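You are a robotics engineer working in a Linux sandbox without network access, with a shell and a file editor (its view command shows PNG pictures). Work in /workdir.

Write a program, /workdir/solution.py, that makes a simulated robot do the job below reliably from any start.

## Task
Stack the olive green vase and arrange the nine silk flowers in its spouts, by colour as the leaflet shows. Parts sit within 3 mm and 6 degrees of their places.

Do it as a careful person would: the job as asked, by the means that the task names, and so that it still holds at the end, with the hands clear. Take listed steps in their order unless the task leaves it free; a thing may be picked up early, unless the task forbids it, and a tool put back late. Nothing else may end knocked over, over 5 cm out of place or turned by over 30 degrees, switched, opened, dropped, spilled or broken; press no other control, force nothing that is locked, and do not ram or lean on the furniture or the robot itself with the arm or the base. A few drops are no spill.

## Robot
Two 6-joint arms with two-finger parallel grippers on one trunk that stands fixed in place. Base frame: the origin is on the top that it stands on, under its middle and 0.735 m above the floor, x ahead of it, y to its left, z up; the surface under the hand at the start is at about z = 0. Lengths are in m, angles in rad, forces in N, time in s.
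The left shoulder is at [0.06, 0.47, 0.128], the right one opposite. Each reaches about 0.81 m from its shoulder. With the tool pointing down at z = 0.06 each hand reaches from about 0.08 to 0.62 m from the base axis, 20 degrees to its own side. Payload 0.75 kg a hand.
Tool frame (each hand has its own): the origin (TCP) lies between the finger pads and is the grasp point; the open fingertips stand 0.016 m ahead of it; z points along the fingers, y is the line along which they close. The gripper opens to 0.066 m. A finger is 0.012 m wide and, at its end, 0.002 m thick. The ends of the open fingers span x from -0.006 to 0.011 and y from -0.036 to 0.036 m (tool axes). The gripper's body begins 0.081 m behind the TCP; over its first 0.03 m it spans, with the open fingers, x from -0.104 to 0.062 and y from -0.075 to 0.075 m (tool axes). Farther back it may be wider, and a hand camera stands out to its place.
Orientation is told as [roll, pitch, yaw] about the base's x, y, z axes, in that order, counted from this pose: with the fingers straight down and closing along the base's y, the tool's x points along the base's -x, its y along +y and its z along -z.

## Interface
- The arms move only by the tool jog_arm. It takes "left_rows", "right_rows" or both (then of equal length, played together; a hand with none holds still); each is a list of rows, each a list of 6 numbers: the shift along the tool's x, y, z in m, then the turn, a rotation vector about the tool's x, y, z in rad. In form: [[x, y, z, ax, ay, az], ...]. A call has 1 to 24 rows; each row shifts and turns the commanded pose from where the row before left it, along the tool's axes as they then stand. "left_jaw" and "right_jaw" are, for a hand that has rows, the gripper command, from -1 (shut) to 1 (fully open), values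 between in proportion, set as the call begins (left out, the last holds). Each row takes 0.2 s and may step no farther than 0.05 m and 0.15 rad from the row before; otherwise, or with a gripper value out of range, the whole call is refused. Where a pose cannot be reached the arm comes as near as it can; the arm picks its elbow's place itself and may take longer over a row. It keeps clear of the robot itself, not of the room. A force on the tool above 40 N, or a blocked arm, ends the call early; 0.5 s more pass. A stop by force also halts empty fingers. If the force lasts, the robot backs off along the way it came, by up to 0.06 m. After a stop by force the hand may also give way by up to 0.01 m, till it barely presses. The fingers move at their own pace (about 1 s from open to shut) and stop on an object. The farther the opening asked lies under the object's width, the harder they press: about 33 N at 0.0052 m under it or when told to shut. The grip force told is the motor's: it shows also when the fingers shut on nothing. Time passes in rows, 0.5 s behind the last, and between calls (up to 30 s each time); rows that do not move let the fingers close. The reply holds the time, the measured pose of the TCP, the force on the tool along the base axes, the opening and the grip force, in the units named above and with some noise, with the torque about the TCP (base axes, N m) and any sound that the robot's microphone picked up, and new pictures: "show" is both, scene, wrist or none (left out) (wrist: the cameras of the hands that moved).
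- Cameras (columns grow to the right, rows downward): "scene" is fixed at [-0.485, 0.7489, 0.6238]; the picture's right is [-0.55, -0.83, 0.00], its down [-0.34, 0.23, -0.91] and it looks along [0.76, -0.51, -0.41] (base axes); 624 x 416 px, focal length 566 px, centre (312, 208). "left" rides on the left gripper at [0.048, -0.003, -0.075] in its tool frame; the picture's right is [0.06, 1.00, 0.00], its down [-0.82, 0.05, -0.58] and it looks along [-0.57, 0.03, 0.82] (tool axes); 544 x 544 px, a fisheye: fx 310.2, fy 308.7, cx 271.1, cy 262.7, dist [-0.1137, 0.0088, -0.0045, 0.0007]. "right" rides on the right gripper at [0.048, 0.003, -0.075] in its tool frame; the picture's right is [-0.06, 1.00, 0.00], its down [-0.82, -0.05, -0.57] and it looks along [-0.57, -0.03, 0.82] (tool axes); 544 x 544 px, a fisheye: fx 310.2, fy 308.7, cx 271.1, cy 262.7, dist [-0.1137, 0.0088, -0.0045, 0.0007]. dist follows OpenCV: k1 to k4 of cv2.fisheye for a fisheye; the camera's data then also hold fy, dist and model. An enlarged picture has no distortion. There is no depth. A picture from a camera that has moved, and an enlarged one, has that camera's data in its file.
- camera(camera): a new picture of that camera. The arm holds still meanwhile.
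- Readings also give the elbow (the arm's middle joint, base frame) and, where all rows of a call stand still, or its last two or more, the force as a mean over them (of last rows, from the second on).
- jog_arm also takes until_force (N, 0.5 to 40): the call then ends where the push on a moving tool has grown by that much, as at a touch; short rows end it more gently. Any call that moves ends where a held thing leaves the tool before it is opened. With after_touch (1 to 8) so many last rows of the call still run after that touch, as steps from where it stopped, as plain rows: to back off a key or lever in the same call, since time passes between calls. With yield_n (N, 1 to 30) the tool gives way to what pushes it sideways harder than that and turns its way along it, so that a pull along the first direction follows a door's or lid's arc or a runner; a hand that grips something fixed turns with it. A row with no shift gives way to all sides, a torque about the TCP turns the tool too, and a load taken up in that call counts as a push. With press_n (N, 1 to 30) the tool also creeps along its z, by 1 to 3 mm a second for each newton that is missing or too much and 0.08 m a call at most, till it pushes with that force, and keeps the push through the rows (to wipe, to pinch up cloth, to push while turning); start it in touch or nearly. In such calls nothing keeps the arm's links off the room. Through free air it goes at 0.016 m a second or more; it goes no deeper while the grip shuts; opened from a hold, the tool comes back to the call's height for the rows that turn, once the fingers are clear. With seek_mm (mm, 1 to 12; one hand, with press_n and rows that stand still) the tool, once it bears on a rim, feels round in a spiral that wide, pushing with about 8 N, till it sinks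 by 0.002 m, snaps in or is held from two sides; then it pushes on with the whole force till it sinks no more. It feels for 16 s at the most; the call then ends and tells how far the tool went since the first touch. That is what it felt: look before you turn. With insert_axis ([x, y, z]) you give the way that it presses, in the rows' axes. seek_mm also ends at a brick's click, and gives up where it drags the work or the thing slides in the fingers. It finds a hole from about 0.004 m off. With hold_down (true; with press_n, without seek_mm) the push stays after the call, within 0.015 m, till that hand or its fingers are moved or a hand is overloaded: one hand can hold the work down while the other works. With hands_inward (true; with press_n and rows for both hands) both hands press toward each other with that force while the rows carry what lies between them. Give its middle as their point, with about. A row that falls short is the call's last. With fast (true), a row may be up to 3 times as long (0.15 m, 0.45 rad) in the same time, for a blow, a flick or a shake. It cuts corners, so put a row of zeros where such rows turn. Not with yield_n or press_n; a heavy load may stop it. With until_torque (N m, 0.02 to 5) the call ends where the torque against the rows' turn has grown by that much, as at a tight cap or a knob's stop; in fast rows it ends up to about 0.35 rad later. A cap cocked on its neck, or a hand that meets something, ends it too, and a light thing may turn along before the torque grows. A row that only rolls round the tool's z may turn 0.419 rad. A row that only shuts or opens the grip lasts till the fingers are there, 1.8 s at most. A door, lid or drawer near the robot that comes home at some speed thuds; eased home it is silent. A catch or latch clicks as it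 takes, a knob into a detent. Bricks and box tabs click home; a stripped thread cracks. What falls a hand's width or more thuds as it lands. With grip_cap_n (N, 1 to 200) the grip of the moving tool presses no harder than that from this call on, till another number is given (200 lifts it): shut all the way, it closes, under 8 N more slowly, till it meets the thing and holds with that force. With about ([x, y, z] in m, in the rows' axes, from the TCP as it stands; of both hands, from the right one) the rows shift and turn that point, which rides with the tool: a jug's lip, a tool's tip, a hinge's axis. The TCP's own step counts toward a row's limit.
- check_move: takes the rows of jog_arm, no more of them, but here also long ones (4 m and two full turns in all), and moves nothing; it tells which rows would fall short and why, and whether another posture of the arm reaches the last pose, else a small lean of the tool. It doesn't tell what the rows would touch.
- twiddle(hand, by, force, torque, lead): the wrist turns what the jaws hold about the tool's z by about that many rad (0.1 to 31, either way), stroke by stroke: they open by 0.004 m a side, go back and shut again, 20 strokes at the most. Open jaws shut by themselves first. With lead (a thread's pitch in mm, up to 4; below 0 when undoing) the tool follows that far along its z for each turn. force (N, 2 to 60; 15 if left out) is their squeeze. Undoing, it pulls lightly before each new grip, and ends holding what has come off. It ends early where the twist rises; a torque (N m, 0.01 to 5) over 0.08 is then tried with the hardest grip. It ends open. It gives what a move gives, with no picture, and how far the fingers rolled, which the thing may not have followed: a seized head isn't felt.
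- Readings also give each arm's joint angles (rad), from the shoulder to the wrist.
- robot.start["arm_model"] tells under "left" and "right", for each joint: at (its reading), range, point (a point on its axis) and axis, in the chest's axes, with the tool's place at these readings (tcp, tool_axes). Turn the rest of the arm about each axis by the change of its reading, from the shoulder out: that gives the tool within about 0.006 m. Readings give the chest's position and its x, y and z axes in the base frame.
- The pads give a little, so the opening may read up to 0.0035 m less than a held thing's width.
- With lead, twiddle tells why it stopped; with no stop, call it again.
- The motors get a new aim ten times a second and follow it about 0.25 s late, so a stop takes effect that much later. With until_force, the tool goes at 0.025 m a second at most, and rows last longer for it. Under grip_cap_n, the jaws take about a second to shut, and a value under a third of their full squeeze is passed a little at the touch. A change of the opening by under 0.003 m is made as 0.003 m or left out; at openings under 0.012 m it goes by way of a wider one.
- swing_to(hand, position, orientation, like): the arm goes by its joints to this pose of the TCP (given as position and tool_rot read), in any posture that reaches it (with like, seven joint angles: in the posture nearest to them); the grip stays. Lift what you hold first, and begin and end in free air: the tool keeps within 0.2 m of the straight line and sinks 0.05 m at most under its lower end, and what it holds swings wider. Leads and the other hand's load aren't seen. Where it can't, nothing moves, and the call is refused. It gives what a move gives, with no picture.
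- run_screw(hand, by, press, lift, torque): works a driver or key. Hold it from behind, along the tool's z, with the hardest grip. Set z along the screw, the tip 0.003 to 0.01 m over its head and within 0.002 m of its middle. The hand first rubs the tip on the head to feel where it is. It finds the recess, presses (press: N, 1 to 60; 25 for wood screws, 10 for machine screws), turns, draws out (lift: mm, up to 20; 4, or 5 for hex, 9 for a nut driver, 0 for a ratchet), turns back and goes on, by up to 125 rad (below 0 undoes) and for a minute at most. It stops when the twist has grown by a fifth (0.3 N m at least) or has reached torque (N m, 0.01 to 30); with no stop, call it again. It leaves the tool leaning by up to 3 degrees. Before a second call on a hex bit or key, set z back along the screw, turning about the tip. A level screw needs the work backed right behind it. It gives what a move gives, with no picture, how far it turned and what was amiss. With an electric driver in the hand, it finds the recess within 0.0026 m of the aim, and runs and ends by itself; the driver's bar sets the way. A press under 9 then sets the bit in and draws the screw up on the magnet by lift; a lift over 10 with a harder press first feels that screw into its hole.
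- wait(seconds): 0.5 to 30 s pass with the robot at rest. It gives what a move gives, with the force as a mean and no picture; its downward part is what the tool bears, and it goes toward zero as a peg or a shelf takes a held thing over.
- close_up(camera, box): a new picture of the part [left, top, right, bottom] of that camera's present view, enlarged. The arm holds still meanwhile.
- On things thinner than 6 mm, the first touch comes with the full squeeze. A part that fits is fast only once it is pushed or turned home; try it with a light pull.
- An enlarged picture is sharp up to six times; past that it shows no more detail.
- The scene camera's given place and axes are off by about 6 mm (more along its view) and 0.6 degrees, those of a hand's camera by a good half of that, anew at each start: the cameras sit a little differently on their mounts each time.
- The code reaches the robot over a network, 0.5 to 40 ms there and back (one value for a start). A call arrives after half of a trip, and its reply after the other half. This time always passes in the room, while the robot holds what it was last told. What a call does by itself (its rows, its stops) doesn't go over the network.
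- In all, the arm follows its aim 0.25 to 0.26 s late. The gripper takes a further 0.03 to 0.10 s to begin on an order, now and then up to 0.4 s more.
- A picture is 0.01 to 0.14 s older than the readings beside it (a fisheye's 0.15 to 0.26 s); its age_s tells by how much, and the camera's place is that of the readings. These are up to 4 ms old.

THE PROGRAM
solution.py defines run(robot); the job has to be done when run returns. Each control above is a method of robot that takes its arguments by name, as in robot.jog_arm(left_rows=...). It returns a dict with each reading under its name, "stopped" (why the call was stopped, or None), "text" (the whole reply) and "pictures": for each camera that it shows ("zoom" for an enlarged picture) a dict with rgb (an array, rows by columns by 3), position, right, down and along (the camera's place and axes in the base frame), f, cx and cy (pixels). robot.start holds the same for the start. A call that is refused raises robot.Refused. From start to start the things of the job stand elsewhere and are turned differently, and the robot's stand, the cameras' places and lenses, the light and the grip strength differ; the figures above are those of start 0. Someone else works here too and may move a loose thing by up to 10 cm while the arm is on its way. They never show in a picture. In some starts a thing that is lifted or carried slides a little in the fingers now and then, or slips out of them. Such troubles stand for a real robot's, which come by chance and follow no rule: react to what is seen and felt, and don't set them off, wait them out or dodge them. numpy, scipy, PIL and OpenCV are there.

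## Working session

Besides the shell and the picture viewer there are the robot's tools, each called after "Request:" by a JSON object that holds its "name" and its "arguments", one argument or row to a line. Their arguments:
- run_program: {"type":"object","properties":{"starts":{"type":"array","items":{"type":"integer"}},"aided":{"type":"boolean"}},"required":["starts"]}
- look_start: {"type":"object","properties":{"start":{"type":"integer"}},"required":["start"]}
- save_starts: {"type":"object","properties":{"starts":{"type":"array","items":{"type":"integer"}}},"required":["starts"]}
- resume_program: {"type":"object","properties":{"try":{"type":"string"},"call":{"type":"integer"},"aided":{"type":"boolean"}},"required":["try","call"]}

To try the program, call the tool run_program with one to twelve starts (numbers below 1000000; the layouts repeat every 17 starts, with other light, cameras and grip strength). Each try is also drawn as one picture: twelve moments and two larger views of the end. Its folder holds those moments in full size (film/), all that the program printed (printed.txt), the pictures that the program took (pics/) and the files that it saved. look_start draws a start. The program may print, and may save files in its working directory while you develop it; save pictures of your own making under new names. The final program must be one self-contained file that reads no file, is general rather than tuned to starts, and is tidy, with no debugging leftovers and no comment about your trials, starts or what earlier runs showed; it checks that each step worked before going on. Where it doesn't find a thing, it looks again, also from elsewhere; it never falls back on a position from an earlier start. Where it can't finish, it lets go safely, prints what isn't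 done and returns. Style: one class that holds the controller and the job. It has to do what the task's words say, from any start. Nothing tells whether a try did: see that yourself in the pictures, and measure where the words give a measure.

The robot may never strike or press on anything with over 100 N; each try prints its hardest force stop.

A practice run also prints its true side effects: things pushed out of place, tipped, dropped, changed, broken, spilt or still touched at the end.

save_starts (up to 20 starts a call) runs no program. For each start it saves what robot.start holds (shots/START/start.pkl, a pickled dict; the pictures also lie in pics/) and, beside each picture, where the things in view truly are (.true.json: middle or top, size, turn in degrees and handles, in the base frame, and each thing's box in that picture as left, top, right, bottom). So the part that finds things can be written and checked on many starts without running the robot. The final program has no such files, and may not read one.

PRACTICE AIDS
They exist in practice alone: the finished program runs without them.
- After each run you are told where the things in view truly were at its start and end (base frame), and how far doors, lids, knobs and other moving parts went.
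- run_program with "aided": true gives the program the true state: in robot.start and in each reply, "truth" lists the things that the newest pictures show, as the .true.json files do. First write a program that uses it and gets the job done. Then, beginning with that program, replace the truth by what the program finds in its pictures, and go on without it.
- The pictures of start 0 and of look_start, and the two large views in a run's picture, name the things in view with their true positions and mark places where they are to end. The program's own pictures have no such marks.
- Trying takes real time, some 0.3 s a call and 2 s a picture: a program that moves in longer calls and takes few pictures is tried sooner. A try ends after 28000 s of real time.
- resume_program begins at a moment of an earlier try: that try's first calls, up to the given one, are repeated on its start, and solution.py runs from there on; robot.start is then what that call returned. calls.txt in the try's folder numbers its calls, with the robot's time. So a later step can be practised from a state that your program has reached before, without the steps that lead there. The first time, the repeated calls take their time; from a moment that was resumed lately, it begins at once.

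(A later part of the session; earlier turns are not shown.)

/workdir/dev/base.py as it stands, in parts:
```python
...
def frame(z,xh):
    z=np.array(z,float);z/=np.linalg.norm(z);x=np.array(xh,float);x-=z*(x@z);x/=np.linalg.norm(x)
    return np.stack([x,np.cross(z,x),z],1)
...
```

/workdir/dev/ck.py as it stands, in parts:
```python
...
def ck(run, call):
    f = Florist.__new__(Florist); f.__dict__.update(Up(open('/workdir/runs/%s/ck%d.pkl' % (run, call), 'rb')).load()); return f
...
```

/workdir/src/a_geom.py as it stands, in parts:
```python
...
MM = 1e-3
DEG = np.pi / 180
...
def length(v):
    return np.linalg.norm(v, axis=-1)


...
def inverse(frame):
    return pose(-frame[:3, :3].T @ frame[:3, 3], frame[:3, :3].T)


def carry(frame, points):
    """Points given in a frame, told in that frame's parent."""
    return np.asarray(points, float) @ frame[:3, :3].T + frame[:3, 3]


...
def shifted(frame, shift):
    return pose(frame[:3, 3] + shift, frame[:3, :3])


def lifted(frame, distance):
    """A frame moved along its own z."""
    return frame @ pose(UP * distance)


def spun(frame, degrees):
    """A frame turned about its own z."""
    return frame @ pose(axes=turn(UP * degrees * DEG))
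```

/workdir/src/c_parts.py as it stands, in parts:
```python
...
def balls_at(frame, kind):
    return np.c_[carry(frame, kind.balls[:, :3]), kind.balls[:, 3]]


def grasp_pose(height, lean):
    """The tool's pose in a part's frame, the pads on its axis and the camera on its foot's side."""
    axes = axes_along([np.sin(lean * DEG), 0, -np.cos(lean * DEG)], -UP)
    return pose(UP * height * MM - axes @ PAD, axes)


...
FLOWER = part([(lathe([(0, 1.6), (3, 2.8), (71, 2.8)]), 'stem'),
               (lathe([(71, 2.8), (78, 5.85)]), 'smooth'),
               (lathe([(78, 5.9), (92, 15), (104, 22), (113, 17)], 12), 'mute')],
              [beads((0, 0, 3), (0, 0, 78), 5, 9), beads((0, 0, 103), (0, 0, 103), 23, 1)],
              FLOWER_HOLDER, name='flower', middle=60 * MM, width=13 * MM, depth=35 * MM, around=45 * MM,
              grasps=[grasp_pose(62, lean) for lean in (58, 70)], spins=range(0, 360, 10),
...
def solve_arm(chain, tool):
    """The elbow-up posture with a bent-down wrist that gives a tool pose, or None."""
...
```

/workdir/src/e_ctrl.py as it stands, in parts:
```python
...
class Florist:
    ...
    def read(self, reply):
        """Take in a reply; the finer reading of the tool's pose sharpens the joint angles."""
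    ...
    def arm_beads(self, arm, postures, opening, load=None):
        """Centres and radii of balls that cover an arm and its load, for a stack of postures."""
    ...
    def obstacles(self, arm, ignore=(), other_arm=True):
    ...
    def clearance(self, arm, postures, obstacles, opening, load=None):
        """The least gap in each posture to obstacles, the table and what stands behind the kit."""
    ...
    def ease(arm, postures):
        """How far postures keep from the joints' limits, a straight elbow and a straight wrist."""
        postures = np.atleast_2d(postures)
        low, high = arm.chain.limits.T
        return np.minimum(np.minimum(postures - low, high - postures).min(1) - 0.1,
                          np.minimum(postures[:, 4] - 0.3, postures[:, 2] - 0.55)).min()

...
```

```bash
cd /workdir && cat dev/hooks.py dev/t4.py dev/ck.py dev/off.py; ls runs; ls runs/020_start3 runs/020_start3/v | head -80; nproc
```

```text
# ======== development hooks (not part of the final program)
import pickle, time, os
np.set_printoptions(precision=1, suppress=True, linewidth=220)
LOG = open('log.txt', 'w')
T0 = time.time()
CALLS = [0]
VIEWS = []; LOADS = []
SENDS = []
VERBOSE = False
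def log(*a):
    print('%4d %4.0fs' % (CALLS[0], time.time() - T0), *a, file=LOG, flush=True)
class Spy:
    def __init__(s, r): s._r = r; s.start = r.start; s.Refused = r.Refused; s.last = r.start; s.truth = None
    def __getattr__(s, n):
        f = getattr(s._r, n)
        def call(**k):
            CALLS[0] += 1
            r = f(**k)
            if 'time' in r: s.last = r
            if r.get('truth'): s.truth = r['truth']
            if r.get('stopped'): log('STOPPED', n, r['stopped'])
            return r
        return call
_track = track
def track(view, body, frame, stiffness, screens=(), search=0, **k):
    fit = _track(view, body, frame, stiffness, screens, search, **k)
    if hasattr(view, 'fits'): view.fits.append((body, frame, fit.frame, fit.match, fit.count, screens, stiffness))
    return fit
def flush_views():
    os.makedirs('v', exist_ok=True)
    for v in VIEWS:
        im = (255 * (v.rgb[..., ::-1] / 255.) ** 0.7).astype(np.uint8).copy()
        best = {}
        for f in v.fits:
            key = (len(f[0].points), tuple(np.round(f[2][:3, 3] / 0.05)))
            if key not in best or f[3] > best[key][3]: best[key] = f
        for k, (body, f0, f1, m, n, screens, _) in enumerate(best.values()):
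            e = outline(v.lens, body, f1, screens, 3)
            px, _ = on_picture(v.lens, e, f1)
            for p, g in zip(px, e.green): im[int(round(p[1])), int(round(p[0]))] = (255, 0, 255) if g else (255, 255, 0)
            if len(px): cv2.putText(im, '%.2f' % m, tuple(np.clip(px.mean(0), 12, 500).astype(int)), 0, 0.45, (0, 255, 255), 1)
        cv2.putText(im, '%d %s' % (v.call, v.arm.name if v.arm else 'scene'), (4, 14), 0, 0.5, (0, 255, 255), 1)
        cv2.imwrite('v/%04d.jpg' % v.call, im, [cv2.IMWRITE_JPEG_QUALITY, 92])
        pickle.dump(dict(rgb=cv2.imencode('.png', v.rgb)[1], lens=v.lens, camera=v.camera, opening=v.opening, arm=v.arm and v.arm.name, mount=v.arm and v.arm.mount,
                         fits=[(len(f[0].points),) + f[1:5] + f[6:] for f in v.fits]), open('v/%04d.pkl' % v.call, 'wb'))
    VIEWS.clear(); pickle.dump(SENDS, open('sends.pkl', 'wb'))
class Dev(Florist):
    def look(self, *a, **k):
        flush_views()
        v = super().look(*a, **k); v.fits = []; v.call = CALLS[0]; VIEWS.append(v)
        return v
    def follow(self, arm, postures, **k):
        q0 = self.posture(arm)
        super().follow(arm, postures, **k)
        e = twist_between(tool_at(arm.chain, postures[-1]), self.tool(arm))
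        if VERBOSE: log('  move', arm.name[0], len(postures), 'd%.0f' % (length(tool_at(arm.chain, q0)[:3, 3] - self.tool(arm)[:3, 3]) * 1e3), 'err', e[:3] * 1e3, 'dq', np.round((postures[-1] - q0) * 1e3).astype(int), 'qerr', np.round((self.posture(arm) - postures[-1]) * 1e3).astype(int), 'o%.1f' % (arm.opening * 1e3))
    def send(self, arm, commands, *a, **k):
        try: super().send(arm, commands, *a, **k)
        finally:
            L = self.robot.last
            SENDS.append(dict(call=CALLS[0], arm=arm.name, command=arm.command.copy(), angles=arm.angles.copy(), F=L[arm.name + '_wrist_force'], M=L[arm.name + '_torque'], commands=np.array(commands), bias=np.copy(arm.bias), chain=arm.chain, t=L['time']))
    def sight(self, *a, **k):
        r = super().sight(*a, **k); log('  SIGHT', show(r), LOADS[-1], last_matches(2), truth(self, a[0].load)); return r
    def locate(self, arm, thing, *a):
        try: super().locate(arm, thing, *a)
        finally: log('  LOCATE', show(thing.frame), last_matches())
    def fit_load(self, view, *a):
        try: super().fit_load(view, *a)
        finally:
            L = view.arm.load; p = carry(L.frame, UP * L.pivot)
            LOADS.append('pad %s lean %.1f side %.1f' % ((p - PAD) * 1e3, np.arccos(-L.frame[2, 2]) / DEG, L.frame[1, 2] / DEG))
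            if a[0] > 1: log('  LOAD', LOADS[-1], last_matches(1), 'o%.1f' % (view.arm.opening * 1e3))
    def checkpoint(self):
        p = Pk(open('ck%d.pkl' % CALLS[0], 'wb')); p.dump({k: v for k, v in self.__dict__.items() if k != 'robot'}); log('CHECKPOINT')
PARTS = dict(BASE=BASE, TIER=TIER, NECK=NECK, FLOWER=FLOWER, FH=FLOWER_HOLDER, NH=NECK_HOLDER)
class Pk(pickle.Pickler):
    def persistent_id(s, o): return next((k for k, v in PARTS.items() if v is o), None)
class Up(pickle.Unpickler):
    def persistent_load(s, k): return PARTS[k]
def resume(robot, run, call):
    f = Dev.__new__(Dev); f.robot = Spy(robot); f.__dict__.update(Up(open('/workdir/runs/%s/ck%d.pkl' % (run, call), 'rb')).load()); CALLS[0] = call
    return f
def last_matches(n=3):
    return ' '.join('%.2f/%d' % f[3:5] for f in VIEWS[-1].fits[-n:]) if VIEWS else ''
TRUTH0 = {}
def truth(f, load=None):
    t = f.robot.truth
    if not t: return ''
    t = t['things'] if isinstance(t, dict) else t
    return ' | '.join('%s %s z%s y%.0f t%s' % (x['name'][-4:], (np.array(x['centre']) * 1e3).round().astype(int).tolist(), [round(1e3 * z) for z in x['foot_top_z']], x['yaw'], x.get('tilt')) for x in t
                      if x['name'] not in ('leaflet', 'flower kit board') and np.hypot(x['centre'][0] - .252, x['centre'][1] + .028) < 0.15
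                      and (load is None or x['name'] == 'spouted vase' or length(np.array(x['centre']) - carry([f.tool(a) for a in f.arms if a.load is load][0] @ load.frame, UP * load.part.middle)) < 0.028))
def show(f):
    return '%s yaw %.1f tilt %.1f' % ((f[:3, 3] * 1e3).round(1), yaw_of(f) / DEG, np.arccos(min(1, f[2, 2])) / DEG)
def run(robot):
    f = resume(robot, '019_start3', 93)
    try:
        for step, hs in ((3, (11, 5, 0, -3, -6)), (4, (30, 22, 14, 6, 0, -4, -8, -12, -16)), (5, (30, 22, 14, 6, 0, -4, -8, -12, -16)), (6, (30, 22, 14, 6, 0, -4, -8, -12, -16))):
            slot, thing, arm, grasp = f.choose(step)
            log('CHOSE', step, arm.name, slot.colour, slot.seat[:3, 3] * 1e3)
            f.take(arm, thing, grasp)
            aim = f.set_in(arm, slot, grasp)
            log('posture', f.posture(arm) / DEG)
            for h in hs:
                f.glide(arm, aim(h * MM), learn=0.5 if h > 0 else 0)
                if h <= 0:
                    z = f.sight(arm, slot, 1.5)[2, 3]
                    if z > (h + 6) * MM: break
            f.release(arm, slot)
            f.look(arm, carry(thing.frame, thing.part.shape.points)); log('AFTER', truth(f))
            f.checkpoint()
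    finally:
        flush_views()
exec(open('/workdir/dev/off.py').read())
import time
PARTS = dict(BASE=BASE, TIER=TIER, NECK=NECK, FLOWER=FLOWER, FH=FLOWER_HOLDER, NH=NECK_HOLDER)
class Up(pickle.Unpickler):
    def persistent_load(s, k): return PARTS[k]
def ck(run, call):
    f = Florist.__new__(Florist); f.__dict__.update(Up(open('/workdir/runs/%s/ck%d.pkl' % (run, call), 'rb')).load()); return f
def show(f): return '%s yaw %.1f tilt %.1f' % ((f[:3, 3] * 1e3).round(1), yaw_of(f) / DEG, np.arccos(min(1, f[2, 2])) / DEG)
# offline harness
import glob, pickle, sys, os
src = ''.join(open(f).read() for f in sorted(glob.glob('/workdir/src/[a-y]_*.py')))
exec(compile(src, 'all_src', 'exec'))
np.set_printoptions(precision=1, suppress=True, linewidth=200)
TRUE = [('white',.158,.269),('white',.251,.289),('white',.458,-.301),('white',.458,-.205),('yellow',.281,.198),('yellow',.362,-.229),('orange',.344,.309),('orange',.373,.218),('orange',.292,-.336)]
def load(p):
    d = pickle.load(open(p, 'rb'))
    rgb = cv2.imdecode(d['rgb'], 1)
    pic = dict(rgb=rgb, f=1, cx=0, cy=0, right=[1,0,0], down=[0,1,0], along=[0,0,1], position=[0,0,0])
    v = view_of(pic); v.lens = d['lens']; v.camera = d['camera']; v.opening = d['opening']; v.d = d; v.name = os.path.basename(p)[:-4]
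    v.tool = v.camera @ inverse(d['mount']) if d['arm'] else None
    return v
def draw(v, items, scale=1, gamma=0.7):
    im = (255 * (v.rgb[..., ::-1] / 255.) ** gamma).astype(np.uint8)
    im = cv2.resize(im, None, fx=scale, fy=scale, interpolation=cv2.INTER_CUBIC)
    for body, frame, screens in items:
        e = outline(v.lens, body, frame, screens, 3)
        px, _ = on_picture(v.lens, e, frame)
        for p, g in zip((px + .5) * scale - .5, e.green): im[int(round(p[1])), int(round(p[0]))] = (255, 0, 255) if g else (255, 255, 0)
    return im
002_start1
003_start1
004_start1
005_start1
006_start1
006_start2
007_start1
008_start1
008_start6
009_start3
009_start6
010_start3
011_start3
012_start3
013_start3
014_start3
015_start3
016_start3
016_start6
017_start6
018_start3
019_start3
020_start3
runs/020_start3:
calls.txt
ck135.pkl
film
film.png
log.txt
pics
printed.txt
sends.pkl
solution.py
v

runs/020_start3/v:
0098.jpg
0098.pkl
0100.jpg
0100.pkl
0105.jpg
0105.pkl
0112.jpg
0112.pkl
0115.jpg
0115.pkl
0122.jpg
0122.pkl
0126.jpg
0126.pkl
0128.jpg
0128.pkl
0130.jpg
0130.pkl
0135.jpg
0135.pkl
2
```

View /workdir/start0/pics/000_scene.png

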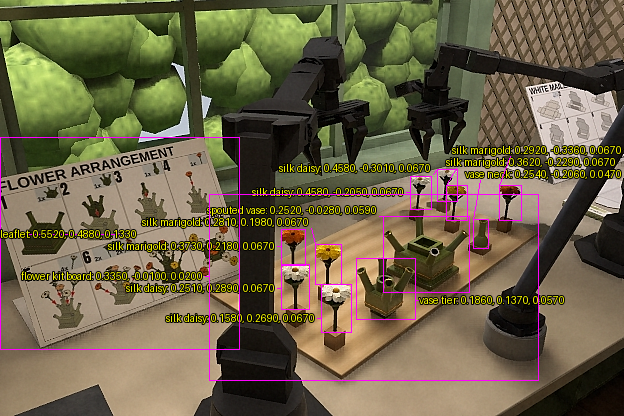

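```bash
cd /workdir && cat runs/020_start3/log.txt; cat runs/020_start3/printed.txt | tail -20; ls shots | head -30; ls start0/pics
```

```text
  93   27s CHOSE 3 right None [  0.    0.  114.7]
  98   34s   LOCATE [ 240.8 -203.1    9.3] yaw 13.0 tilt 0.3 0.73/210 0.60/174
 100   36s   LOCATE [ 240.8 -203.4    9.7] yaw 12.8 tilt 0.2 0.73/267
 105   39s   LOCATE [ 241.3 -203.6    9.3] yaw 12.8 tilt 0.6 0.67/278
 112   46s   LOAD pad [ 6.9 -0.4  6.9] lean 49.8 side 0.1 0.21/201 o15.4
 115   54s   SIGHT [ 0.8  1.5 46.5] yaw 89.9 tilt 1.2 pad [ 7.2 -0.4  7.2] lean 49.3 side 0.1 0.88/530 0.71/150 neck [252, -28, 209] z[171, 246] y34 t2 | vase [252, -28, 59] z[10, 109] y-78 t0
 122   62s   SIGHT [ 0.1  0.2 18.8] yaw 90.0 tilt 0.2 pad [ 7.3 -0.3  7.3] lean 49.2 side 0.1 0.80/438 0.80/83 neck [252, -28, 181] z[143, 218] y35 t1 | vase [252, -28, 59] z[10, 109] y-78 t0
 122   62s posture [ 53.5   2.4 103.4  49.   49.  -73.7]
 126   66s   SIGHT [0.7 0.2 0.2] yaw 90.0 tilt 0.4 pad [ 7.3 -0.3  7.3] lean 49.2 side 0.1 0.84/313 0.85/47 neck [253, -28, 162] z[125, 199] y35 t1 | vase [252, -28, 59] z[10, 109] y-78 t0
 128   69s   SIGHT [ 0.8  1.2 -1. ] yaw 89.9 tilt 0.4 pad [ 7.4 -0.2  7.4] lean 49.2 side 0.1 0.84/321 0.77/47 neck [253, -27, 161] z[124, 198] y35 t1 | vase [252, -28, 59] z[10, 109] y-78 t0
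 130   71s   SIGHT [ 0.8  2.1 -1.3] yaw 89.8 tilt 0.6 pad [ 7.5 -0.2  7.5] lean 49.3 side 0.1 0.81/322 0.69/45 neck [253, -27, 161] z[124, 198] y35 t0 | vase [252, -28, 59] z[10, 109] y-78 t0
 135   75s AFTER tier [252, -27, 115] z[68, 163] y-78 t0 | neck [253, -27, 161] z[124, 198] y35 t0 | vase [252, -28, 59] z[10, 109] y-78 t0
 135   75s CHECKPOINT
 135   75s CHOSE 4 left orange [  0.    0.  153.7]
Traceback (most recent call last):
  File "solution.py", line 1396, in run
    f.take(arm, thing, grasp)
    ~~~~~~^^^^^^^^^^^^^^^^^^^
  File "solution.py", line 1218, in take
    self.travel(arm, lifted(aim(), -part.approach), part.opening)
    ~~~~~~~~~~~^^^^^^^^^^^^^^^^^^^^^^^^^^^^^^^^^^^^^^^^^^^^^^^^^^
  File "solution.py", line 889, in travel
    raise self.Setback(f'the {arm.name} arm finds no clear way')
<run_path>.Florist.Setback: the left arm finds no clear way
0
1
10
11
12
13
14
15
16
2
3
4
5
6
7
8
9
000_left.json
000_left.png
000_right.json
000_right.png
000_scene.json
000_scene.png
```

```bash
cd /workdir && cat > dev/p1.py <<'EOF'
exec(open('/workdir/dev/ck.py').read())
f = ck('020_start3', 135)
print('limits', f.arms[0].chain.limits.T / DEG)
print('points', f.arms[0].chain.points * 1e3, f.arms[1].chain.points * 1e3)
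for si, slot in enumerate(f.slots):
    if slot.part is not FLOWER: continue
    fr = f.base.frame @ slot.seat
    print('SLOT', si, slot.step, slot.colour, fr[:3, 3] * 1e3, np.round(fr[:3, 2], 2) * 100)
    balls = [balls_at(f.base.frame @ o.seat, o.part) for o in f.slots if o is not slot and o.step <= slot.step and not o.thing]
    for arm in f.arms:
        obst = np.vstack([f.obstacles(arm, [slot.thing], False)] + balls)
        within = carry(inverse(fr), obst[:, :3]); obst = obst[(length(within[:, :2]) > 8 * MM) | (within[:, 2] > 60 * MM)]
        for lean in (45, 58, 70, 85):
            row = ''
            for spin in range(0, 360, 10):
                tool = spun(fr, spin) @ grasp_pose(62, lean)
                tools = [tool, lifted(tool, -0.045), shifted(tool, fr[:3, 2] * 0.063)]
                ps = [solve_arm(arm.chain, t) for t in tools]
                if any(p is None for p in ps): row += '  x'; continue
                e = f.ease(arm, ps)
                g = f.clearance(arm, ps, obst, 0.028).min()
                row += ('%3d' % max(g * 1e3, -9)) if e > 0 else ('  e' if g > 0.002 else '  .')
            print(' ', arm.name[0], lean, row)
EOF
python3 dev/p1.py
```

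```text
limits [[-175. -104.    2. -175. -105. -175.]
 [ 175.   70.  178.  175.  126.  175.]]
points [[ 60.1 469.9  79.8]
 [ 60.1 469.9 127.8]
 [119.6 469.9 427.9]
 [119.7 469.9 627.8]
 [119.7 469.9 727.9]
 [119.7 469.9 832.6]] [[  60.1 -470.1   79.8]
 [  60.1 -470.1  127.8]
 [ 119.7 -470.1  427.9]
 [ 119.7 -470.1  627.9]
 [ 119.6 -470.1  727.8]
 [ 119.6 -470.   832.6]]
SLOT 2 4 orange [241.4 -27.7 163.7] [  0.   0. 100.]
  l 45   x  x  x  x  x  x  x  x  x  x  x  x  x  x  x  x  x  x  x  x  e 56 56 56 56 56 57 58 57 56 56 56 56 56 56 57
  l 58   e  x  x  x  x  x  x  x  x  x  x  x  x  x  x  x  x  x  x  x 44 47 57 57 57 57 57 58  e 57 57 57 57 57 44 47
  l 70  18  x  x  x  x  x  x  x  x  x  x  x  x  x  x  x  x  x  x  .  9 26 51 53 53 52 52  e  e 52 53 53 53 25  6 11
  l 85  -9  x  x  x  x  x  x  x  x  x  x  x  x  x  x  x  x  x  x -9 -5 13 32 32 34 38 40 41  e 38 34 32 32 -4 -9 -9
  r 45  58 57 56 56 56 56 56 56 57 58 57 56 56 56 56  e  x  x  x  x  x  x  x  x  x  x  x  x  x  x  x  x  e 56 56 57
  r 58  58 57 57 57 57  e  e 57 57 58 57 57 57 57 57 47  x  x  x  x  x  x  x  x  x  x  x  x  x  x  x  x 57 56 44 47
  r 70  37 52 52 53 53  e  e 52 52 53 52 52 53 53 50 26  x  x  x  x  x  x  x  x  x  x  x  x  x  x  x  x 34 22  6 11
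  r 85  14 40 38 34 32 32 34 38 40 41 40 38 34 32 32 13  .  x  x  x  x  x  x  x  x  x  x  x  x  x  x  x  e -9 -9 -9
SLOT 3 5 white [257.9  -2.3 126.5] [22. 35. 91.]
  l 45   x  x  x  x  x  x  x  x  x  x  x  x  x -9 -9 -9 -9  6 26 36 34 31 29 27 26  e  e  8  4 -2 -9 -9 -9 -9 -9  .
  l 58   x  x  x  x  x  x  x  x  x  x  x  x  x  . -9 -9 -9 -8 15 36 20 13 20 27 26  e  e -3 -7 -8 -9 -9 -9 -9 -9  x
  l 70   x  x  x  x  x  x  x  x  x  x  x  x  x  x  . -9 -9 -9  2 -2  8  0  8 21  e  e -5 -9 -9 -9 -9 -9 -9 -9 -9  x
  l 85   x  x  x  x  x  x  x  x  x  x  x  x  x  x  . -9 -9 -9 -9 -9 -9 -9 -9 -9  .  e  . -9 -9 -9 -9 -9 -9 -9  .  x
  r 45  -9 -9 -9 -9 -9  .  x  x  x  x  x  x  x  x  x  x  x  x  x  x  x  x  x  x  x  x  x  x  x  x  x  x  x  . -9 -9
  r 58  -9 -9 -9 -9 -9 -9 -9  .  x  x  x  x  x  x  x  x  x  x  x  x  x  x  x  x  x  x  x  x  x  x  x  . -9 -9 -9 -9
  r 70  -9 -9 -9 -9 -9 -9 -9 -9 -9  x  x  x  x  x  x  x  x  x  x  x  x  x  x  x  x  x  x  x  x  x  . -9 -9 -9 -9 -9
  r 85   .  . -9 -9 -9 -9 -9 -9 -9 -9  x  x  x  x  x  x  x  x  x  x  x  x  x  x  x  x  x  x  x -9 -9 -9 -9 -9 -9 -9
SLOT 4 5 white [215.9 -11.2 126.5] [-35.  22.  91.]
  l 45   x  x -9 -9 -9 -9 -9 -2  4  8 14  e  e  e  e 31 33 36 34 33  4 -9 -9 -9 -6 10  e  x  x  x  x  x  x  x  x  x
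  l 58   x  x  x -9 -9 -9 -9 -8 -7 -3  2 13  e  e 29 31 33 28 15 12 -9 -9 -9 -9 -9  .  x  x  x  x  x  x  x  x  x  x
  l 70   x  x  x  . -9 -9 -9 -9 -9 -9 -5  9  e  e  e 31 33 23  8  1 -9 -9 -9 -9 -9  x  x  x  x  x  x  x  x  x  x  x
  l 85   x  x  x  x -9 -9 -9 -9 -9 -9 -7  e  .  .  . 15 27 15 -2 -9 -9 -9 -9  .  .  x  x  x  x  x  x  x  x  x  x  x
  r 45  -9 -9  x  x  x  x  x  x  x  x  x  x  x  x  x  x  x  x  x  . -9 -9 -9 -9 -4 20 14  8  4 -2 -9 -9 -9 -9 -9 -9
  r 58  -9 -9  .  x  x  x  x  x  x  x  x  x  x  x  x  x  x  x  x  . -9 -9 -9 -9 -5 13  2 -3 -7 -8 -9 -9 -9 -9 -9 -9
  r 70  -9 -9  .  x  x  x  x  x  x  x  x  x  x  x  x  x  x  x  x  . -9 -9 -9 -9 -4  7 -5 -9 -9  .  . -9 -9 -9 -9 -9
  r 85  -9 -9 -9  x  x  x  x  x  x  x  x  x  x  x  x  x  x  x  x  . -9 -9 -9 -9 -8  4 -7 -9 -9  .  . -9 -9 -9 -9 -9
SLOT 5 5 white [224.9 -53.2 126.5] [-22. -35.  91.]
  l 45   x  . -9 -9 -9 -9 -9 -2  4  8  x  x  x  x  x  x  x  x  x  x  x  x  x  x  x  x  x  x  x  x  x  x  x  x  x  x
  l 58  -9 -9 -9 -9 -9 -9 -9 -8 -7 -3 -9 -9  x  x  x  x  x  x  x  x  x  x  x  x  x  x  x  x  x  x  x  x  x  x  x  x
  l 70  -9 -9 -9 -9 -9 -9 -9 -9 -9 -9 -9 -9 -9  x  x  x  x  x  x  x  x  x  x  x  x  x  x  x  x  x  x  x  x  x  x -9
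  l 85  -9 -9 -9 -9  .  . -9 -9 -9 -9 -9 -9 -9  .  x  x  x  x  x  x  x  x  x  x  x  x  x  x  x  x  x  x  x  x -9 -9
  r 45   .  .  .  .  . -9 -9 -2  4  8 14 20 26 27 29 31 34 36 39  e  e 31 29 27 26 20 14  7  4 -2 -9 -9 -9 -9 -9  .
  r 58   x  x  x  x  x  .  . -8 -7 -3 -9  0 26 27 29 31 33 36 38 36  e 31 29 27 26 13  2 -3 -7 -8 -9 -9 -9  .  .  x
  r 70   x  x  x  x  x  x  .  . -9 -9 -9 -9  2 27 29 31 33 36 38  e  e  e 29 27 25  9 -5 -9 -9 -9 -9  .  .  x  x  x
  r 85   x  x  x  x  x  x  x  .  .  . -9 -9 -9 18 29 31  e  e  e  e  e  e  .  .  7  3 -7 -9 -9 -9  .  .  .  x  x  x
SLOT 6 5 white [266.8 -44.3 126.5] [ 35. -22.  91.]
  l 45   x  x  x  x  x  x  x  x  x  x  x  x  x  x  x  x  x  x  x  x  x  x  x  x  x  x  x  x  x  x  .  . -9  .  .  x
  l 58  -9  .  x  x  x  x  x  x  x  x  x  x  x  x  x  x  x  x  x  x  x  x  x  x  x  x  x  x -7 -8 -9 -9 -9 -9 -9 -9
  l 70  -9 -9 -9  x  x  x  x  x  x  x  x  x  x  x  x  x  x  x  x  x  x  x  x  x  x  x  . -9 -9 -9 -9 -9 -9 -9 -9 -9
  l 85  -9 -9 -9 -9  x  x  x  x  x  x  x  x  x  x  x  x  x  x  x  x  x  x  x  x  x  . -9 -9 -9 -9 -9 -9  .  .  . -9
  r 45  -9 -9 -9 -9 -9 -9 -9 -2  4  8 14 20 26 27 29 31 34 36 25  5  .  x  x  x  x  x  x  x  x  x  x  x  x  x  x -9
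  r 58  -9 -9 -9 -9 -9 -9 -9  .  .  .  3 13 26 27 19 17 29 36 15 -9  .  x  x  x  x  x  x  x  x  x  x  x  x  x  x  .
  r 70  -9 -9 -9 -9 -9 -9 -9 -9  .  . -4  9 22 21  4  3 10 -2  5  .  .  x  x  x  x  x  x  x  x  x  x  x  x  x  x  .
  r 85  -9 -9 -9 -9 -9 -9 -9 -9  .  . -7  7 -9 -9 -9 -9 -9 -9 -9  .  .  x  x  x  x  x  x  x  x  x  x  x  x  x  x  .
SLOT 7 6 yellow [273.5  21.7  74.8] [32. 49. 81.]
  l 45  -9 -9 -9  x  x  x  x  x  x  x  x  .  . -9 -9 -9 -9 -9 -9 -9 -8 -6 -9 -9 -5  5  .  .  e -5 -9 -9 -9 -9 -9 -9
  l 58  -9  .  x  x  x  x  x  x  x  x  x  x  x  . -9 -9 -9 -9 -9 -9 -9 -9 -9 -9 -9 -9  .  .  .  6 -2 -9 -9 -9 -9 -9
  l 70  -9  x  x  x  x  x  x  x  x  x  x  x  x  x  . -9 -9 -9 -9 -9 -9 -9 -9 -9 -9  . -9  .  e -4 -9 -9 -9 -9 -9 -9
  l 85   x  x  x  x  x  x  x  x  x  x  x  x  x  x  .  .  . -9 -9 -9 -9 -9 -9 -9  .  . -9  .  . -8 -9 -9 -9 -9 -9 -9
  r 45   x  x  x  x  x  x  x  x  x  x  x  x  x  x  x  x  x  x  x  x  x  x  x  x  x  x  x  x  x  x  x  x  x  x  x  x
  r 58  -9 -9 -9 -9  .  x  x  x  x  x  x  x  x  x  x  x  x  x  x  x  x  x  x  x  x  x  x  x  x  x  x  x  x  x  . -9
  r 70  -9 -9 -9 -9 -9 -9 -9  x  x  x  x  x  x  x  x  x  x  x  x  x  x  x  x  x  x  x  x  x  x  x  x  x  . -9 -9 -9
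  r 85  -9  . -9 -9 -9 -9 -9 -8  .  x  x  x  x  x  x  x  x  x  x  x  x  x  x  x  x  x  x  x  x  x  x -9 -9 -9 -9 -9
SLOT 8 6 orange [192.    4.3  74.8] [-49.  32.  81.]
  l 45  -9 -9 -9 -9 -9 -9 -9 -5  7 15  e  e 29 30 32 28 15  4 -9 -9 -9 -9 -9 -9 -9 -9 -9 -9  .  .  .  .  . -9 -9 -9
  l 58  -9 -9 -9 -9 -9 -9 -2  6 16 23  e 19  e  e 32 28 13  1 -9 -9 -9 -9 -9 -9 -9 -9  .  .  x  x  x  x  x  x  x  .
  l 70   . -9 -9 -9 -9 -9 -9 -4  8  e  e -9 -9  . 14 20 11 -4 -9 -9 -9 -9 -9 -9  .  .  .  x  x  x  x  x  x  x  x  x
  l 85   x  . -9 -9 -9 -9 -9 -8  .  .  . -9 -9  .  . -9 -9 -9 -9 -9 -9 -9  .  .  .  x  x  x  x  x  x  x  x  x  x  x
  r 45  -9 -9  x  x  x  x  x  x  x  x  x  x  x  x  x  x  x  x  x  x  . -9 -9 -9 -9 -9 -9 -9 -9 -5 -9 -9 -9 -9 -9 -9
  r 58  -9 -9  .  x  x  x  x  x  x  x  x  x  x  x  x  x  x  x  x  x -9 -9 -9 -9 -9 -9 -9 -9 -9  0 -2 -9 -9 -9 -9 -9
  r 70  -9 -9 -9  x  x  x  x  x  x  x  x  x  x  x  x  x  x  x  x  x  . -9 -9 -9 -9 -9 -9 -9 -8 -4  .  . -9 -9 -9 -9
  r 85  -9 -9 -9  x  x  x  x  x  x  x  x  x  x  x  x  x  x  x  x  .  . -9 -9 -9 -9 -9 -9 -9 -3 -8  .  . -9 -9 -9 -9
SLOT 9 6 yellow [209.3 -77.2  74.8] [-32. -49.  81.]
  l 45   x  x  x  x  .  .  .  x  x  x  x  x  x  x  x  x  x  x  x  x  x  x  x  x  x  x  x  x  x  x  x  x  x  x  x  x
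  l 58   x -9 -9 -9 -9 -9 -2  0 -9 -9  x  x  x  x  x  x  x  x  x  x  x  x  x  x  x  x  x  x  x  x  x  x  x  x  x  x
  l 70  -9 -9 -9 -9 -9 -9 -9 -9 -9 -9 -9  .  x  x  x  x  x  x  x  x  x  x  x  x  x  x  x  x  x  x  x  x  x  x  x  x
  l 85  -9 -9 -9  .  . -9 -9 -8 -9 -9 -9 -9  .  x  x  x  x  x  x  x  x  x  x  x  x  x  x  x  x  x  x  x  x  x  x -9
  r 45  -9  .  .  .  .  .  .  .  7 15 21 27 29 30 32 34 37 40 42 40  e  e  e  e  e 27 21 15  7 -5 -9 -9 -9 -9 -9 -9
  r 58  -9  .  .  .  .  .  .  .  .  .  e  e  e  e  e  e  e  e  e  e  e  e  e  e  e  e  e 23 16  6 -2 -9 -9 -9 -9 -9
  r 70   .  .  .  .  .  .  .  .  .  .  .  e  e  e  e  e  e  e  e  e  e  e  e  .  .  .  e  e  e -4 -9 -9 -9 -9 -9 -9
  r 85   .  .  .  .  .  .  .  .  .  .  .  .  e  e  .  .  .  .  .  .  .  . -9  .  .  .  .  .  . -8 -9 -9  .  .  .  .
SLOT 10 6 orange [290.8 -59.8  74.8] [ 49. -32.  81.]
  l 45   x  x  x  x  x  x  x  x  x  x  x  x  x  x  x  x  x  x  x  x  x  x  x  x  x  x  x  x  x  x  x  x  x  x  x  x
  l 58   x  x  x  x  x  x  x  x  x  x  x  x  x  x  x  x  x  x  x  x  x  x  x  x  x  x  x  x  x  x  .  . -9 -9  .  x
  l 70  -9  x  x  x  x  x  x  x  x  x  x  x  x  x  x  x  x  x  x  x  x  x  x  x  x  x  x  x  . -4 -9 -9 -9 -9 -9 -9
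  l 85  -9 -9 -9  x  x  x  x  x  x  x  x  x  x  x  x  x  x  x  x  x  x  x  x  x  x  x  x -9 -2 -8 -9 -9 -9  .  . -9
  r 45  -9 -9 -9 -9 -9 -9 -9 -5  7  5  9  8 -9 -9 -9 -1 -9 -9 -9 -9  .  x  x  x  x  x  x  x  x  x  x  x  x  . -9 -9
  r 58  -9 -9 -9 -9 -9 -9  .  e  0 -9 -9 -9 -9 -9 -9 -9 -9 -9 -9  .  .  x  x  x  x  x  x  x  x  x  x  x  x  x -9 -9
  r 70  -9 -9 -9 -9 -9 -9  .  .  0 -9 -9 -9 -9 -9 -9 -9 -9 -9  .  .  .  x  x  x  x  x  x  x  x  x  x  x  x  x  . -9
  r 85  -9 -9 -9 -9 -9 -9  .  .  .  . -9 -9 -9 -9 -9 -9 -9  .  .  .  x  x  x  x  x  x  x  x  x  x  x  x  x  x  . -9
```

```bash
cd /workdir && cat > dev/p1.py <<'EOF'
exec(open('/workdir/dev/ck.py').read())
f = ck('020_start3', 135)
keep = [t for t in f.flowers if t.colour == 'yellow' or (t.colour == 'orange' and abs(t.frame[1,3] - 0.218) < 0.02)]
f.flowers = keep
for si, slot in enumerate(f.slots):
    if slot.step != 6: continue
    fr = f.base.frame @ slot.seat
    print('SLOT', si, slot.step, slot.colour, fr[:3, 3] * 1e3, np.round(fr[:3, 2], 2) * 100)
    balls = [balls_at(f.base.frame @ o.seat, o.part) for o in f.slots if o is not slot and (o.step < slot.step or o is f.slots[7] or o is f.slots[10]) and not o.thing]
    for arm in f.arms:
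        if (arm.side > 0) != (fr[1, 3] > -0.028): continue
        obst = np.vstack([f.obstacles(arm, [slot.thing], False)] + balls)
        within = carry(inverse(fr), obst[:, :3]); obst = obst[(length(within[:, :2]) > 8 * MM) | (within[:, 2] > 60 * MM)]
        for h, lean in ((50, 50), (56, 54), (62, 58), (62, 70)):
            row = ''
            for spin in range(0, 360, 10):
                tool = spun(fr, spin) @ grasp_pose(h, lean)
                tools = [tool, lifted(tool, -0.045), shifted(tool, fr[:3, 2] * 0.063)]
                ps = [solve_arm(arm.chain, t) for t in tools]
                if any(p is None for p in ps): row += '  x'; continue
                e = f.ease(arm, ps)
                g = f.clearance(arm, ps, obst, 0.028).min()
                row += ('%3d' % max(g * 1e3, -9)) if e > 0 else ('  e' if g > 0.002 else '  .')
                if lean == 58 and g > 0.002 and si in (7, 10): print('     ', spin, 'gap', f.clearance(arm, ps, obst, 0.028) * 1e3, np.array(ps)[0] / DEG, np.array(ps)[2] / DEG)
            print(' ', arm.name[0], lean, row)
EOF
python3 dev/p1.py
```

```text
SLOT 7 6 yellow [273.5  21.7  74.8] [32. 49. 81.]
  l 50  -9 -9  x  x  x  x  x  x  x  x  x  x  . -9 -9 -9 -9 -9 -9 -9 -9 -9 -9 -9 -9 -9  .  .  .  0 -9 -9 -9 -9 -9 -9
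  l 54  -9 -9  x  x  x  x  x  x  x  x  x  x  .  . -9 -9 -9 -9 -9 -9 -9 -9 -9 -9 -9 -9  .  .  .  4 -6 -9 -9 -9 -9 -9
      290 gap [ 6.4 19.4 10.6] [ 71.5   4.7 119.8 -75.2  27.  138.1] [ 66.2  -4.  119.3 -57.3  26.5 115.1]
  l 58  -9  .  x  x  x  x  x  x  x  x  x  x  x  . -9 -9 -9 -9 -9 -9 -9 -9 -9 -9 -9 -9  .  .  .  6 -2 -9 -9 -9 -9 -9
  l 70  -9  x  x  x  x  x  x  x  x  x  x  x  x  x  . -9 -9 -9 -9 -9 -9 -9 -9 -9 -9  . -9  .  e -4 -9 -9 -9 -9 -9 -9
SLOT 8 6 orange [192.    4.3  74.8] [-49.  32.  81.]
  l 50  -9 -9 -9 -9 -9 -9 -9  0 13 19  e 25  e 28 30 26 13  4 -9 -9 -9 -9 -9 -9 -9 -9 -9 -9  .  .  .  x  .  . -9 -9
  l 54  -9 -9 -9 -9 -9 -9 -6  4 14 21  e 27  e 29 31 27 13  2 -9 -9 -9 -9 -9 -9 -9 -9 -9  .  .  x  x  x  x  x  . -9
  l 58  -9 -9 -9 -9 -9 -9 -2  6 16 23  e 28  e  e 32 28 13  1 -9 -9 -9 -9 -9 -9 -9 -9  .  .  x  x  x  x  x  x  x  .
  l 70   . -9 -9 -9 -9 -9 -9 -4  8  e  e 28 28  e 29 20 11 -4 -9 -9 -9 -9 -9 -9  .  .  .  x  x  x  x  x  x  x  x  x
SLOT 9 6 yellow [209.3 -77.2  74.8] [-32. -49.  81.]
  r 50  -9  .  .  .  .  .  .  .  e  5 21 26 26 28  e  e  e  e  e  e  e  e  e  e  e  e 24 19 13  0 -9 -9 -9 -9 -9 -9
  r 54  -9  .  .  .  .  .  .  e  .  . 11  e  e  e  e  e  e  e  e  e  e  e  e  e  e  e  e 21 14  4 -6 -9 -9 -9 -9 -9
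  r 58  -9  .  .  .  .  .  .  .  .  .  e  e  e  e  e  e  e  e  e  e  e  e  e  e  e  e  e 23 16  6 -2 -9 -9 -9 -9 -9
  r 70   .  .  .  .  .  .  .  .  .  .  .  e  e  e  e  e  e  e  e  e  e  e  e  e  e  e  e  e  e -4 -9 -9 -9 -9 -9 -9
SLOT 10 6 orange [290.8 -59.8  74.8] [ 49. -32.  81.]
  r 50  -9 -9 -9 -9 -9 -9 -9  .  1 -5 -9 -7 -9 -9 -9 -7 -9 -6 -8 -9  .  x  x  x  x  x  x  x  x  x  x  x  x  x -9 -9
  r 54  -9 -9 -9 -9 -9 -9  .  e  0 -6 -9 -9 -9 -9 -9 -9 -9 -7 -9  .  .  x  x  x  x  x  x  x  x  x  x  x  x  x -9 -9
      70 gap [ 6.6 19.4 10.7] [ 52.6   0.7 125.   78.9   7.9 -41.5] [ 45.9  -3.6 118.9  46.3  18.2 -11.8]
  r 58  -9 -9 -9 -9 -9 -9  .  e  0 -9 -9 -9 -9 -9 -9 -9 -9 -9 -9  .  .  x  x  x  x  x  x  x  x  x  x  x  x  x -9 -9
  r 70  -9 -9 -9 -9 -9 -9  .  .  0 -9 -9 -9 -9 -9 -9 -9 -9 -9  .  .  .  x  x  x  x  x  x  x  x  x  x  x  x  x  . -9
```

```bash
cd /workdir && cat > dev/p1.py <<'EOF'
exec(open('/workdir/dev/ck.py').read())
f = ck('020_start3', 135)
f.flowers = []
for si, slot in enumerate(f.slots):
    if slot.step != 6: continue
    fr = f.base.frame @ slot.seat
    print('SLOT', si, slot.step, slot.colour, fr[:3, 3] * 1e3, np.round(fr[:3, 2], 2) * 100)
    balls = [balls_at(f.base.frame @ o.seat, o.part) for o in f.slots if o is not slot and not o.thing]
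    for arm in f.arms:
        if (arm.side > 0) != (fr[1, 3] > -0.028): continue
        obst = np.vstack([f.obstacles(arm, [slot.thing], False)] + balls)
        within = carry(inverse(fr), obst[:, :3]); obst = obst[(length(within[:, :2]) > 8 * MM) | (within[:, 2] > 60 * MM)]
        for h, lean in ((50, 50), (56, 54), (62, 58), (62, 70)):
            row = ''
            for spin in range(0, 360, 10):
                tool = spun(fr, spin) @ grasp_pose(h, lean)
                tools = [tool, lifted(tool, -0.045), shifted(tool, fr[:3, 2] * 0.063)]
                ps = [solve_arm(arm.chain, t) for t in tools]
                if any(p is None for p in ps): row += '  x'; continue
                e = f.ease(arm, ps)
                g = f.clearance(arm, ps, obst, 0.028).min()
                row += ('%3d' % max(g * 1e3, -9)) if e > 0 else ('  e' if g > 0.002 else '  .')
                if lean == 58 and si in (7, 10) and e > -0.3:
                    c, r = f.arm_beads(arm, ps, 0.028)
                    d = length(c[:, :, None] - obst[None, None, :, :3]) - r[None, :, None] - obst[None, None, :, 3]
                    k = np.unravel_index(d.argmin(), d.shape)
                    print('     ', spin, 'gap', f.clearance(arm, ps, obst, 0.028) * 1e3, np.array(ps)[0] / DEG, 'bead', k[1], 'obst', obst[k[2]] * 1e3, 'low', (c[..., 2] - r).min() * 1e3)
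            print(' ', arm.name[0], lean, row)
EOF
python3 dev/p1.py
```

```text
SLOT 7 6 yellow [273.5  21.7  74.8] [32. 49. 81.]
  l 50  -9 -9  x  x  x  x  x  x  x  x  x  x  . -9 -9 -9 -9 -9 -8 17 34 26 28 28 26 25  e  e  e  0 -9 -9 -9 -9 -9 -9
  l 54  -9 -9  x  x  x  x  x  x  x  x  x  x  .  . -9 -9 -9 -9 -9 15 31 21 23 29 27 26  e  e  e  4 -6 -9 -9 -9 -9 -9
      0 gap [-32.2 -21.9  -7.6] [ 68.3  34.5  59.8 -18.3  98.6 124.6] bead 3 obst [281.1  33.4 220.3  23. ] low 77.79999999999997
      10 gap [-36.3 -20.6  -8.8] [ 66.3  41.1  48.4 -14.  109.5 127.7] bead 3 obst [281.1  33.4 220.3  23. ] low 77.79999999999997
      130 gap [-42.  -86.6 -67.9] [  39.8   54.3   55.6   70.2  118.9 -143.8] bead 12 obst [263.1   5.7 147.5  10. ] low 71.32397139367411
      140 gap [-39.1 -83.  -65. ] [  38.3   50.3   66.2   73.8  113.1 -142.7] bead 12 obst [263.1   5.7 147.5  10. ] low 63.563302965490095
      150 gap [-31.3 -73.6 -57.2] [  36.9   46.5   76.1   78.   107.5 -141.5] bead 12 obst [263.1   5.7 147.5  10. ] low 57.268542244324884
      160 gap [-18.8 -58.5 -44.7] [  35.9   42.8   85.4   82.8  102.1 -140.3] bead 12 obst [263.1   5.7 147.5  10. ] low 51.14444126657215
      170 gap [ -2.2 -38.3 -28.1] [  35.3   39.1   94.2   88.1   96.6 -139.1] bead 12 obst [263.1   5.7 147.5  10. ] low 47.301302643641506
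      180 gap [ 18.2 -13.5  -7.7] [  35.2   35.3  102.5   94.    91.2 -137.9] bead 6 obst [367.2 216.4  29.   18. ] low 46.00762754821153
      190 gap [34.5 15.1 15.9] [  35.7   31.4  110.3  100.7   85.6 -136.7] bead 6 obst [367.2 216.4  29.   18. ] low 47.30284840341968
      200 gap [36.9 27.6 37.8] [  36.9   27.4  117.3  108.2   79.7 -135.3] bead 6 obst [272.7 197.9  29.   18. ] low 51.147917112408095
      210 gap [33.2 16.8 35.3] [  39.    23.2  123.5  116.6   73.3 -133.7] bead 6 obst [272.7 197.9  29.   18. ] low 57.281786700123696
      220 gap [32.2 19.  33.1] [  42.    18.9  128.6  125.9   66.1 -132.1] bead 6 obst [272.7 197.9  29.   18. ] low 63.583043582098156
      230 gap [30.4 33.1 31.3] [  46.    14.6  132.3  136.1   57.7 -130.9] bead 23 obst [263.1   5.7 147.5  10. ] low 71.35192614005433
      240 gap [29.  53.4 30. ] [  50.7   10.5  134.4  147.6   48.1 -130.9] bead 23 obst [263.1   5.7 147.5  10. ] low 77.79999999999997
      250 gap [28.2 57.7 29.2] [  55.9    7.   134.7  161.7   37.7 -133.9] bead 23 obst [263.1   5.7 147.5  10. ] low 77.79999999999997
      260 gap [28.  52.2 27.4] [  60.9    4.6  133.3 -178.4   27.7 -143.5] bead 26 obst [281.1  33.4 220.3  23. ] low 77.79999999999997
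      270 gap [23.  44.1 23.8] [  65.4    3.4  130.1 -146.6   20.6 -166.1] bead 30 obst [281.1  33.4 220.3  23. ] low 77.79999999999994
      280 gap [16.1 34.2 17.7] [  69.     3.5  125.5 -105.5   20.5  161. ] bead 32 obst [281.1  33.4 220.3  23. ] low 77.79999999999997
      290 gap [ 6.4 19.4 10.6] [ 71.5   4.7 119.8 -75.2  27.  138.1] bead 32 obst [281.1  33.4 220.3  23. ] low 77.79999999999997
      300 gap [-3.  10.7  1.8] [ 73.    7.  113.  -57.6  36.3 127.3] bead 0 obst [281.1  33.4 220.3  23. ] low 77.79999999999997
      310 gap [-12.8  -1.5  -5.9] [ 73.7  10.2 105.5 -46.5  46.4 122.4] bead 0 obst [281.1  33.4 220.3  23. ] low 77.79999999999997
      320 gap [-20.3 -14.2 -11.4] [ 73.6  14.   97.4 -38.5  56.8 120.4] bead 1 obst [281.1  33.4 220.3  23. ] low 77.79999999999997
      330 gap [-28.8 -31.5 -15.3] [ 72.9  18.4  88.8 -32.3  67.2 120. ] bead 6 obst [180.2  11.9 220.3  23. ] low 77.79999999999997
      340 gap [-29.6 -32.7 -14.8] [ 71.7  23.3  79.7 -27.2  77.6 120.7] bead 30 obst [281.1  33.4 220.3  23. ] low 77.79999999999997
      350 gap [-36.4 -20.5  -8.8] [ 70.1  28.6  70.1 -22.6  88.1 122.2] bead 2 obst [281.1  33.4 220.3  23. ] low 77.79999999999997
  l 58  -9  .  x  x  x  x  x  x  x  x  x  x  x  . -9 -9 -9 -9 -9 15 27 16 19 30 29 28  e  e  e  6 -2 -9 -9 -9 -9 -9
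  l 70  -9  x  x  x  x  x  x  x  x  x  x  x  x  x  . -9 -9 -9 -7 -5 -9 -7 -3 17 26  e 28  e  e -4 -9 -9 -9 -9 -9 -9
SLOT 8 6 orange [192.    4.3  74.8] [-49.  32.  81.]
  l 50  -9 -9 -9 -9 -9 -9 -9  0 13 19  e 25  e 28 30 26 13  4 -9 -9 -9 -9 -9 -9 -9 -9 -9 -9  .  .  .  x  .  . -9 -9
  l 54  -9 -9 -9 -9 -9 -9 -6  4 14 21  e 27  e 29 31 27 13  2 -9 -9 -9 -9 -9 -9 -9 -9 -9  .  .  x  x  x  x  x  . -9
  l 58  -9 -9 -9 -9 -9 -9 -2  6 16 23  e 28  e  e 32 28 13  1 -9 -9 -9 -9 -9 -9 -9 -9  .  .  x  x  x  x  x  x  x  .
  l 70   . -9 -9 -9 -9 -9 -9 -4  8  e  e 28 28  e 29 20 11 -4 -9 -9 -9 -9 -9 -9  .  .  .  x  x  x  x  x  x  x  x  x
SLOT 9 6 yellow [209.3 -77.2  74.8] [-32. -49.  81.]
  r 50  -9  .  .  .  .  .  .  .  e  5 21 26 26 28  e  e  e  e  e  e  e  e  e  e  e  e 24 19 13  0 -9 -9 -9 -9 -9 -9
  r 54  -9  .  .  .  .  .  .  e  .  . 11  e  e  e  e  e  e  e  e  e  e  e  e  e  e  e  e 21 14  4 -6 -9 -9 -9 -9 -9
  r 58  -9  .  .  .  .  .  .  .  .  .  e  e  e  e  e  e  e  e  e  e  e  e  e  e  e  e  e 23 16  6 -2 -9 -9 -9 -9 -9
  r 70   .  .  .  .  .  .  .  .  .  .  .  e  e  e  e  e  e  e  e  e  e  e  e  e  e  e  e  e  e -4 -9 -9 -9 -9 -9 -9
SLOT 10 6 orange [290.8 -59.8  74.8] [ 49. -32.  81.]
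  r 50  -9 -9 -9 -9 -9 -9 -9  . 13 19 24 26 26 28 30 32 30 17 -8 -9  .  x  x  x  x  x  x  x  x  x  x  x  x  x -9 -9
  r 54  -9 -9 -9 -9 -9 -9  .  e 14 22 26 27 28 29 25 28 27 15 -9  .  .  x  x  x  x  x  x  x  x  x  x  x  x  x -9 -9
      0 gap [-32.1 -22.1  -7.5] [ 65.5  24.9  75.9 -22.3  83.2 101.9] bead 3 obst [302.5 -67.4 220.3  23. ] low 77.80000000000003
      10 gap [-36.2 -20.6  -8.9] [ 65.8  19.   85.4 -24.1  71.6  98.6] bead 3 obst [302.5 -67.4 220.3  23. ] low 77.80000000000003
      20 gap [-29.5 -32.7 -14.9] [ 65.5  13.8  94.2 -25.9  59.9  95.2] bead 19 obst [302.5 -67.4 220.3  23. ] low 77.80000000000003
      30 gap [-28.7 -31.6 -15.4] [ 64.6   9.2 102.2 -27.3  48.   91.1] bead 6 obst [201.7 -88.9 220.3  23. ] low 77.80000000000003
      40 gap [-20.1 -14.  -11.5] [ 62.8   5.4 109.5 -27.9  35.7  85.9] bead 4 obst [302.5 -67.4 220.3  23. ] low 77.80000000000003
      50 gap [-12.7  -1.3  -5.9] [ 60.3   2.5 115.8 -25.7  23.1  77.4] bead 5 obst [302.5 -67.4 220.3  23. ] low 77.8
      60 gap [-2.9 10.6  1.9] [ 56.8   0.9 121.1 -10.   10.9  54.9] bead 5 obst [302.5 -67.4 220.3  23. ] low 77.80000000000003
      70 gap [ 6.6 19.4 10.7] [ 52.6   0.7 125.   78.9   7.9 -41.5] bead 21 obst [302.5 -67.4 220.3  23. ] low 77.80000000000003
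      80 gap [16.3 34.4 17.8] [ 48.    2.1 127.4 108.5  19.6 -79.2] bead 21 obst [302.5 -67.4 220.3  23. ] low 77.8
      90 gap [23.2 44.3 24. ] [ 43.3   4.9 128.2 111.4  32.6 -90.9] bead 19 obst [302.5 -67.4 220.3  23. ] low 77.8
      100 gap [28.3 52.4 27.6] [ 39.    8.8 127.1 109.5  44.9 -98.1] bead 15 obst [302.5 -67.4 220.3  23. ] low 77.8
      110 gap [28.4 57.9 29.4] [  35.5   13.6  124.5  105.9   56.1 -103.7] bead 12 obst [274.8 -49.4 147.5  10. ] low 77.80000000000003
      120 gap [29.2 48.1 30.2] [  32.9   18.7  120.3  101.5   66.2 -108.4] bead 12 obst [274.8 -49.4 147.5  10. ] low 77.80000000000003
      130 gap [30.6 30.3 31.5] [  31.1   24.   114.9   97.    75.3 -112.3] bead 6 obst [ 350.9 -228.1   29.    18. ] low 71.20983831742929
      140 gap [32.4 20.8 33.3] [  30.2   29.2  108.4   92.6   83.5 -115.6] bead 6 obst [ 350.9 -228.1   29.    18. ] low 63.45395519887386
      150 gap [34.6 23.9 35.4] [  30.    34.3  101.    88.5   91.2 -118.4] bead 6 obst [ 350.9 -228.1   29.    18. ] low 57.165973443664875
      160 gap [37.  24.3 37.9] [  30.4   39.2   92.8   84.8   98.5 -120.8] bead 6 obst [ 447.9 -203.4   29.    18. ] low 51.053097520199906
      170 gap [34.7 14.5 15.3] [  31.3   44.1   83.9   81.7  105.5 -122.9] bead 6 obst [ 447.9 -203.4   29.    18. ] low 47.22200921656909
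      180 gap [ 17.7 -14.   -8.2] [  32.5   48.9   74.3   79.1  112.3 -124.7] bead 6 obst [ 447.9 -203.4   29.    18. ] low 45.941665271883565
      190 gap [ -2.6 -38.8 -28.6] [  34.1   53.9   63.8   77.2  119.1 -126. ] bead 23 obst [274.8 -49.4 147.5  10. ] low 47.25154247595636
      200 gap [-19.2 -58.9 -45.2] [  35.8   59.2   52.    76.2  125.9 -126.6] bead 23 obst [274.8 -49.4 147.5  10. ] low 51.1142057087407
      340 gap [-29.5 -32.7 -15. ] [ 63.6  38.4  54.1 -18.5 106.7 108.3] bead 30 obst [302.5 -67.4 220.3  23. ] low 77.80000000000003
      350 gap [-36.2 -20.5  -8.9] [ 64.7  31.3  65.6 -20.4  94.8 105. ] bead 2 obst [302.5 -67.4 220.3  23. ] low 77.80000000000003
  r 58  -9 -9 -9 -9 -9 -9  .  e 16 23 27 28 29 30 20 23 24 14 -9  .  .  x  x  x  x  x  x  x  x  x  x  x  x  x -9 -9
  r 70  -9 -9 -9 -9 -9 -9  .  .  8 24 28 28 29 11 -3 -6 -4 -4  .  .  .  x  x  x  x  x  x  x  x  x  x  x  x  x  . -9
```

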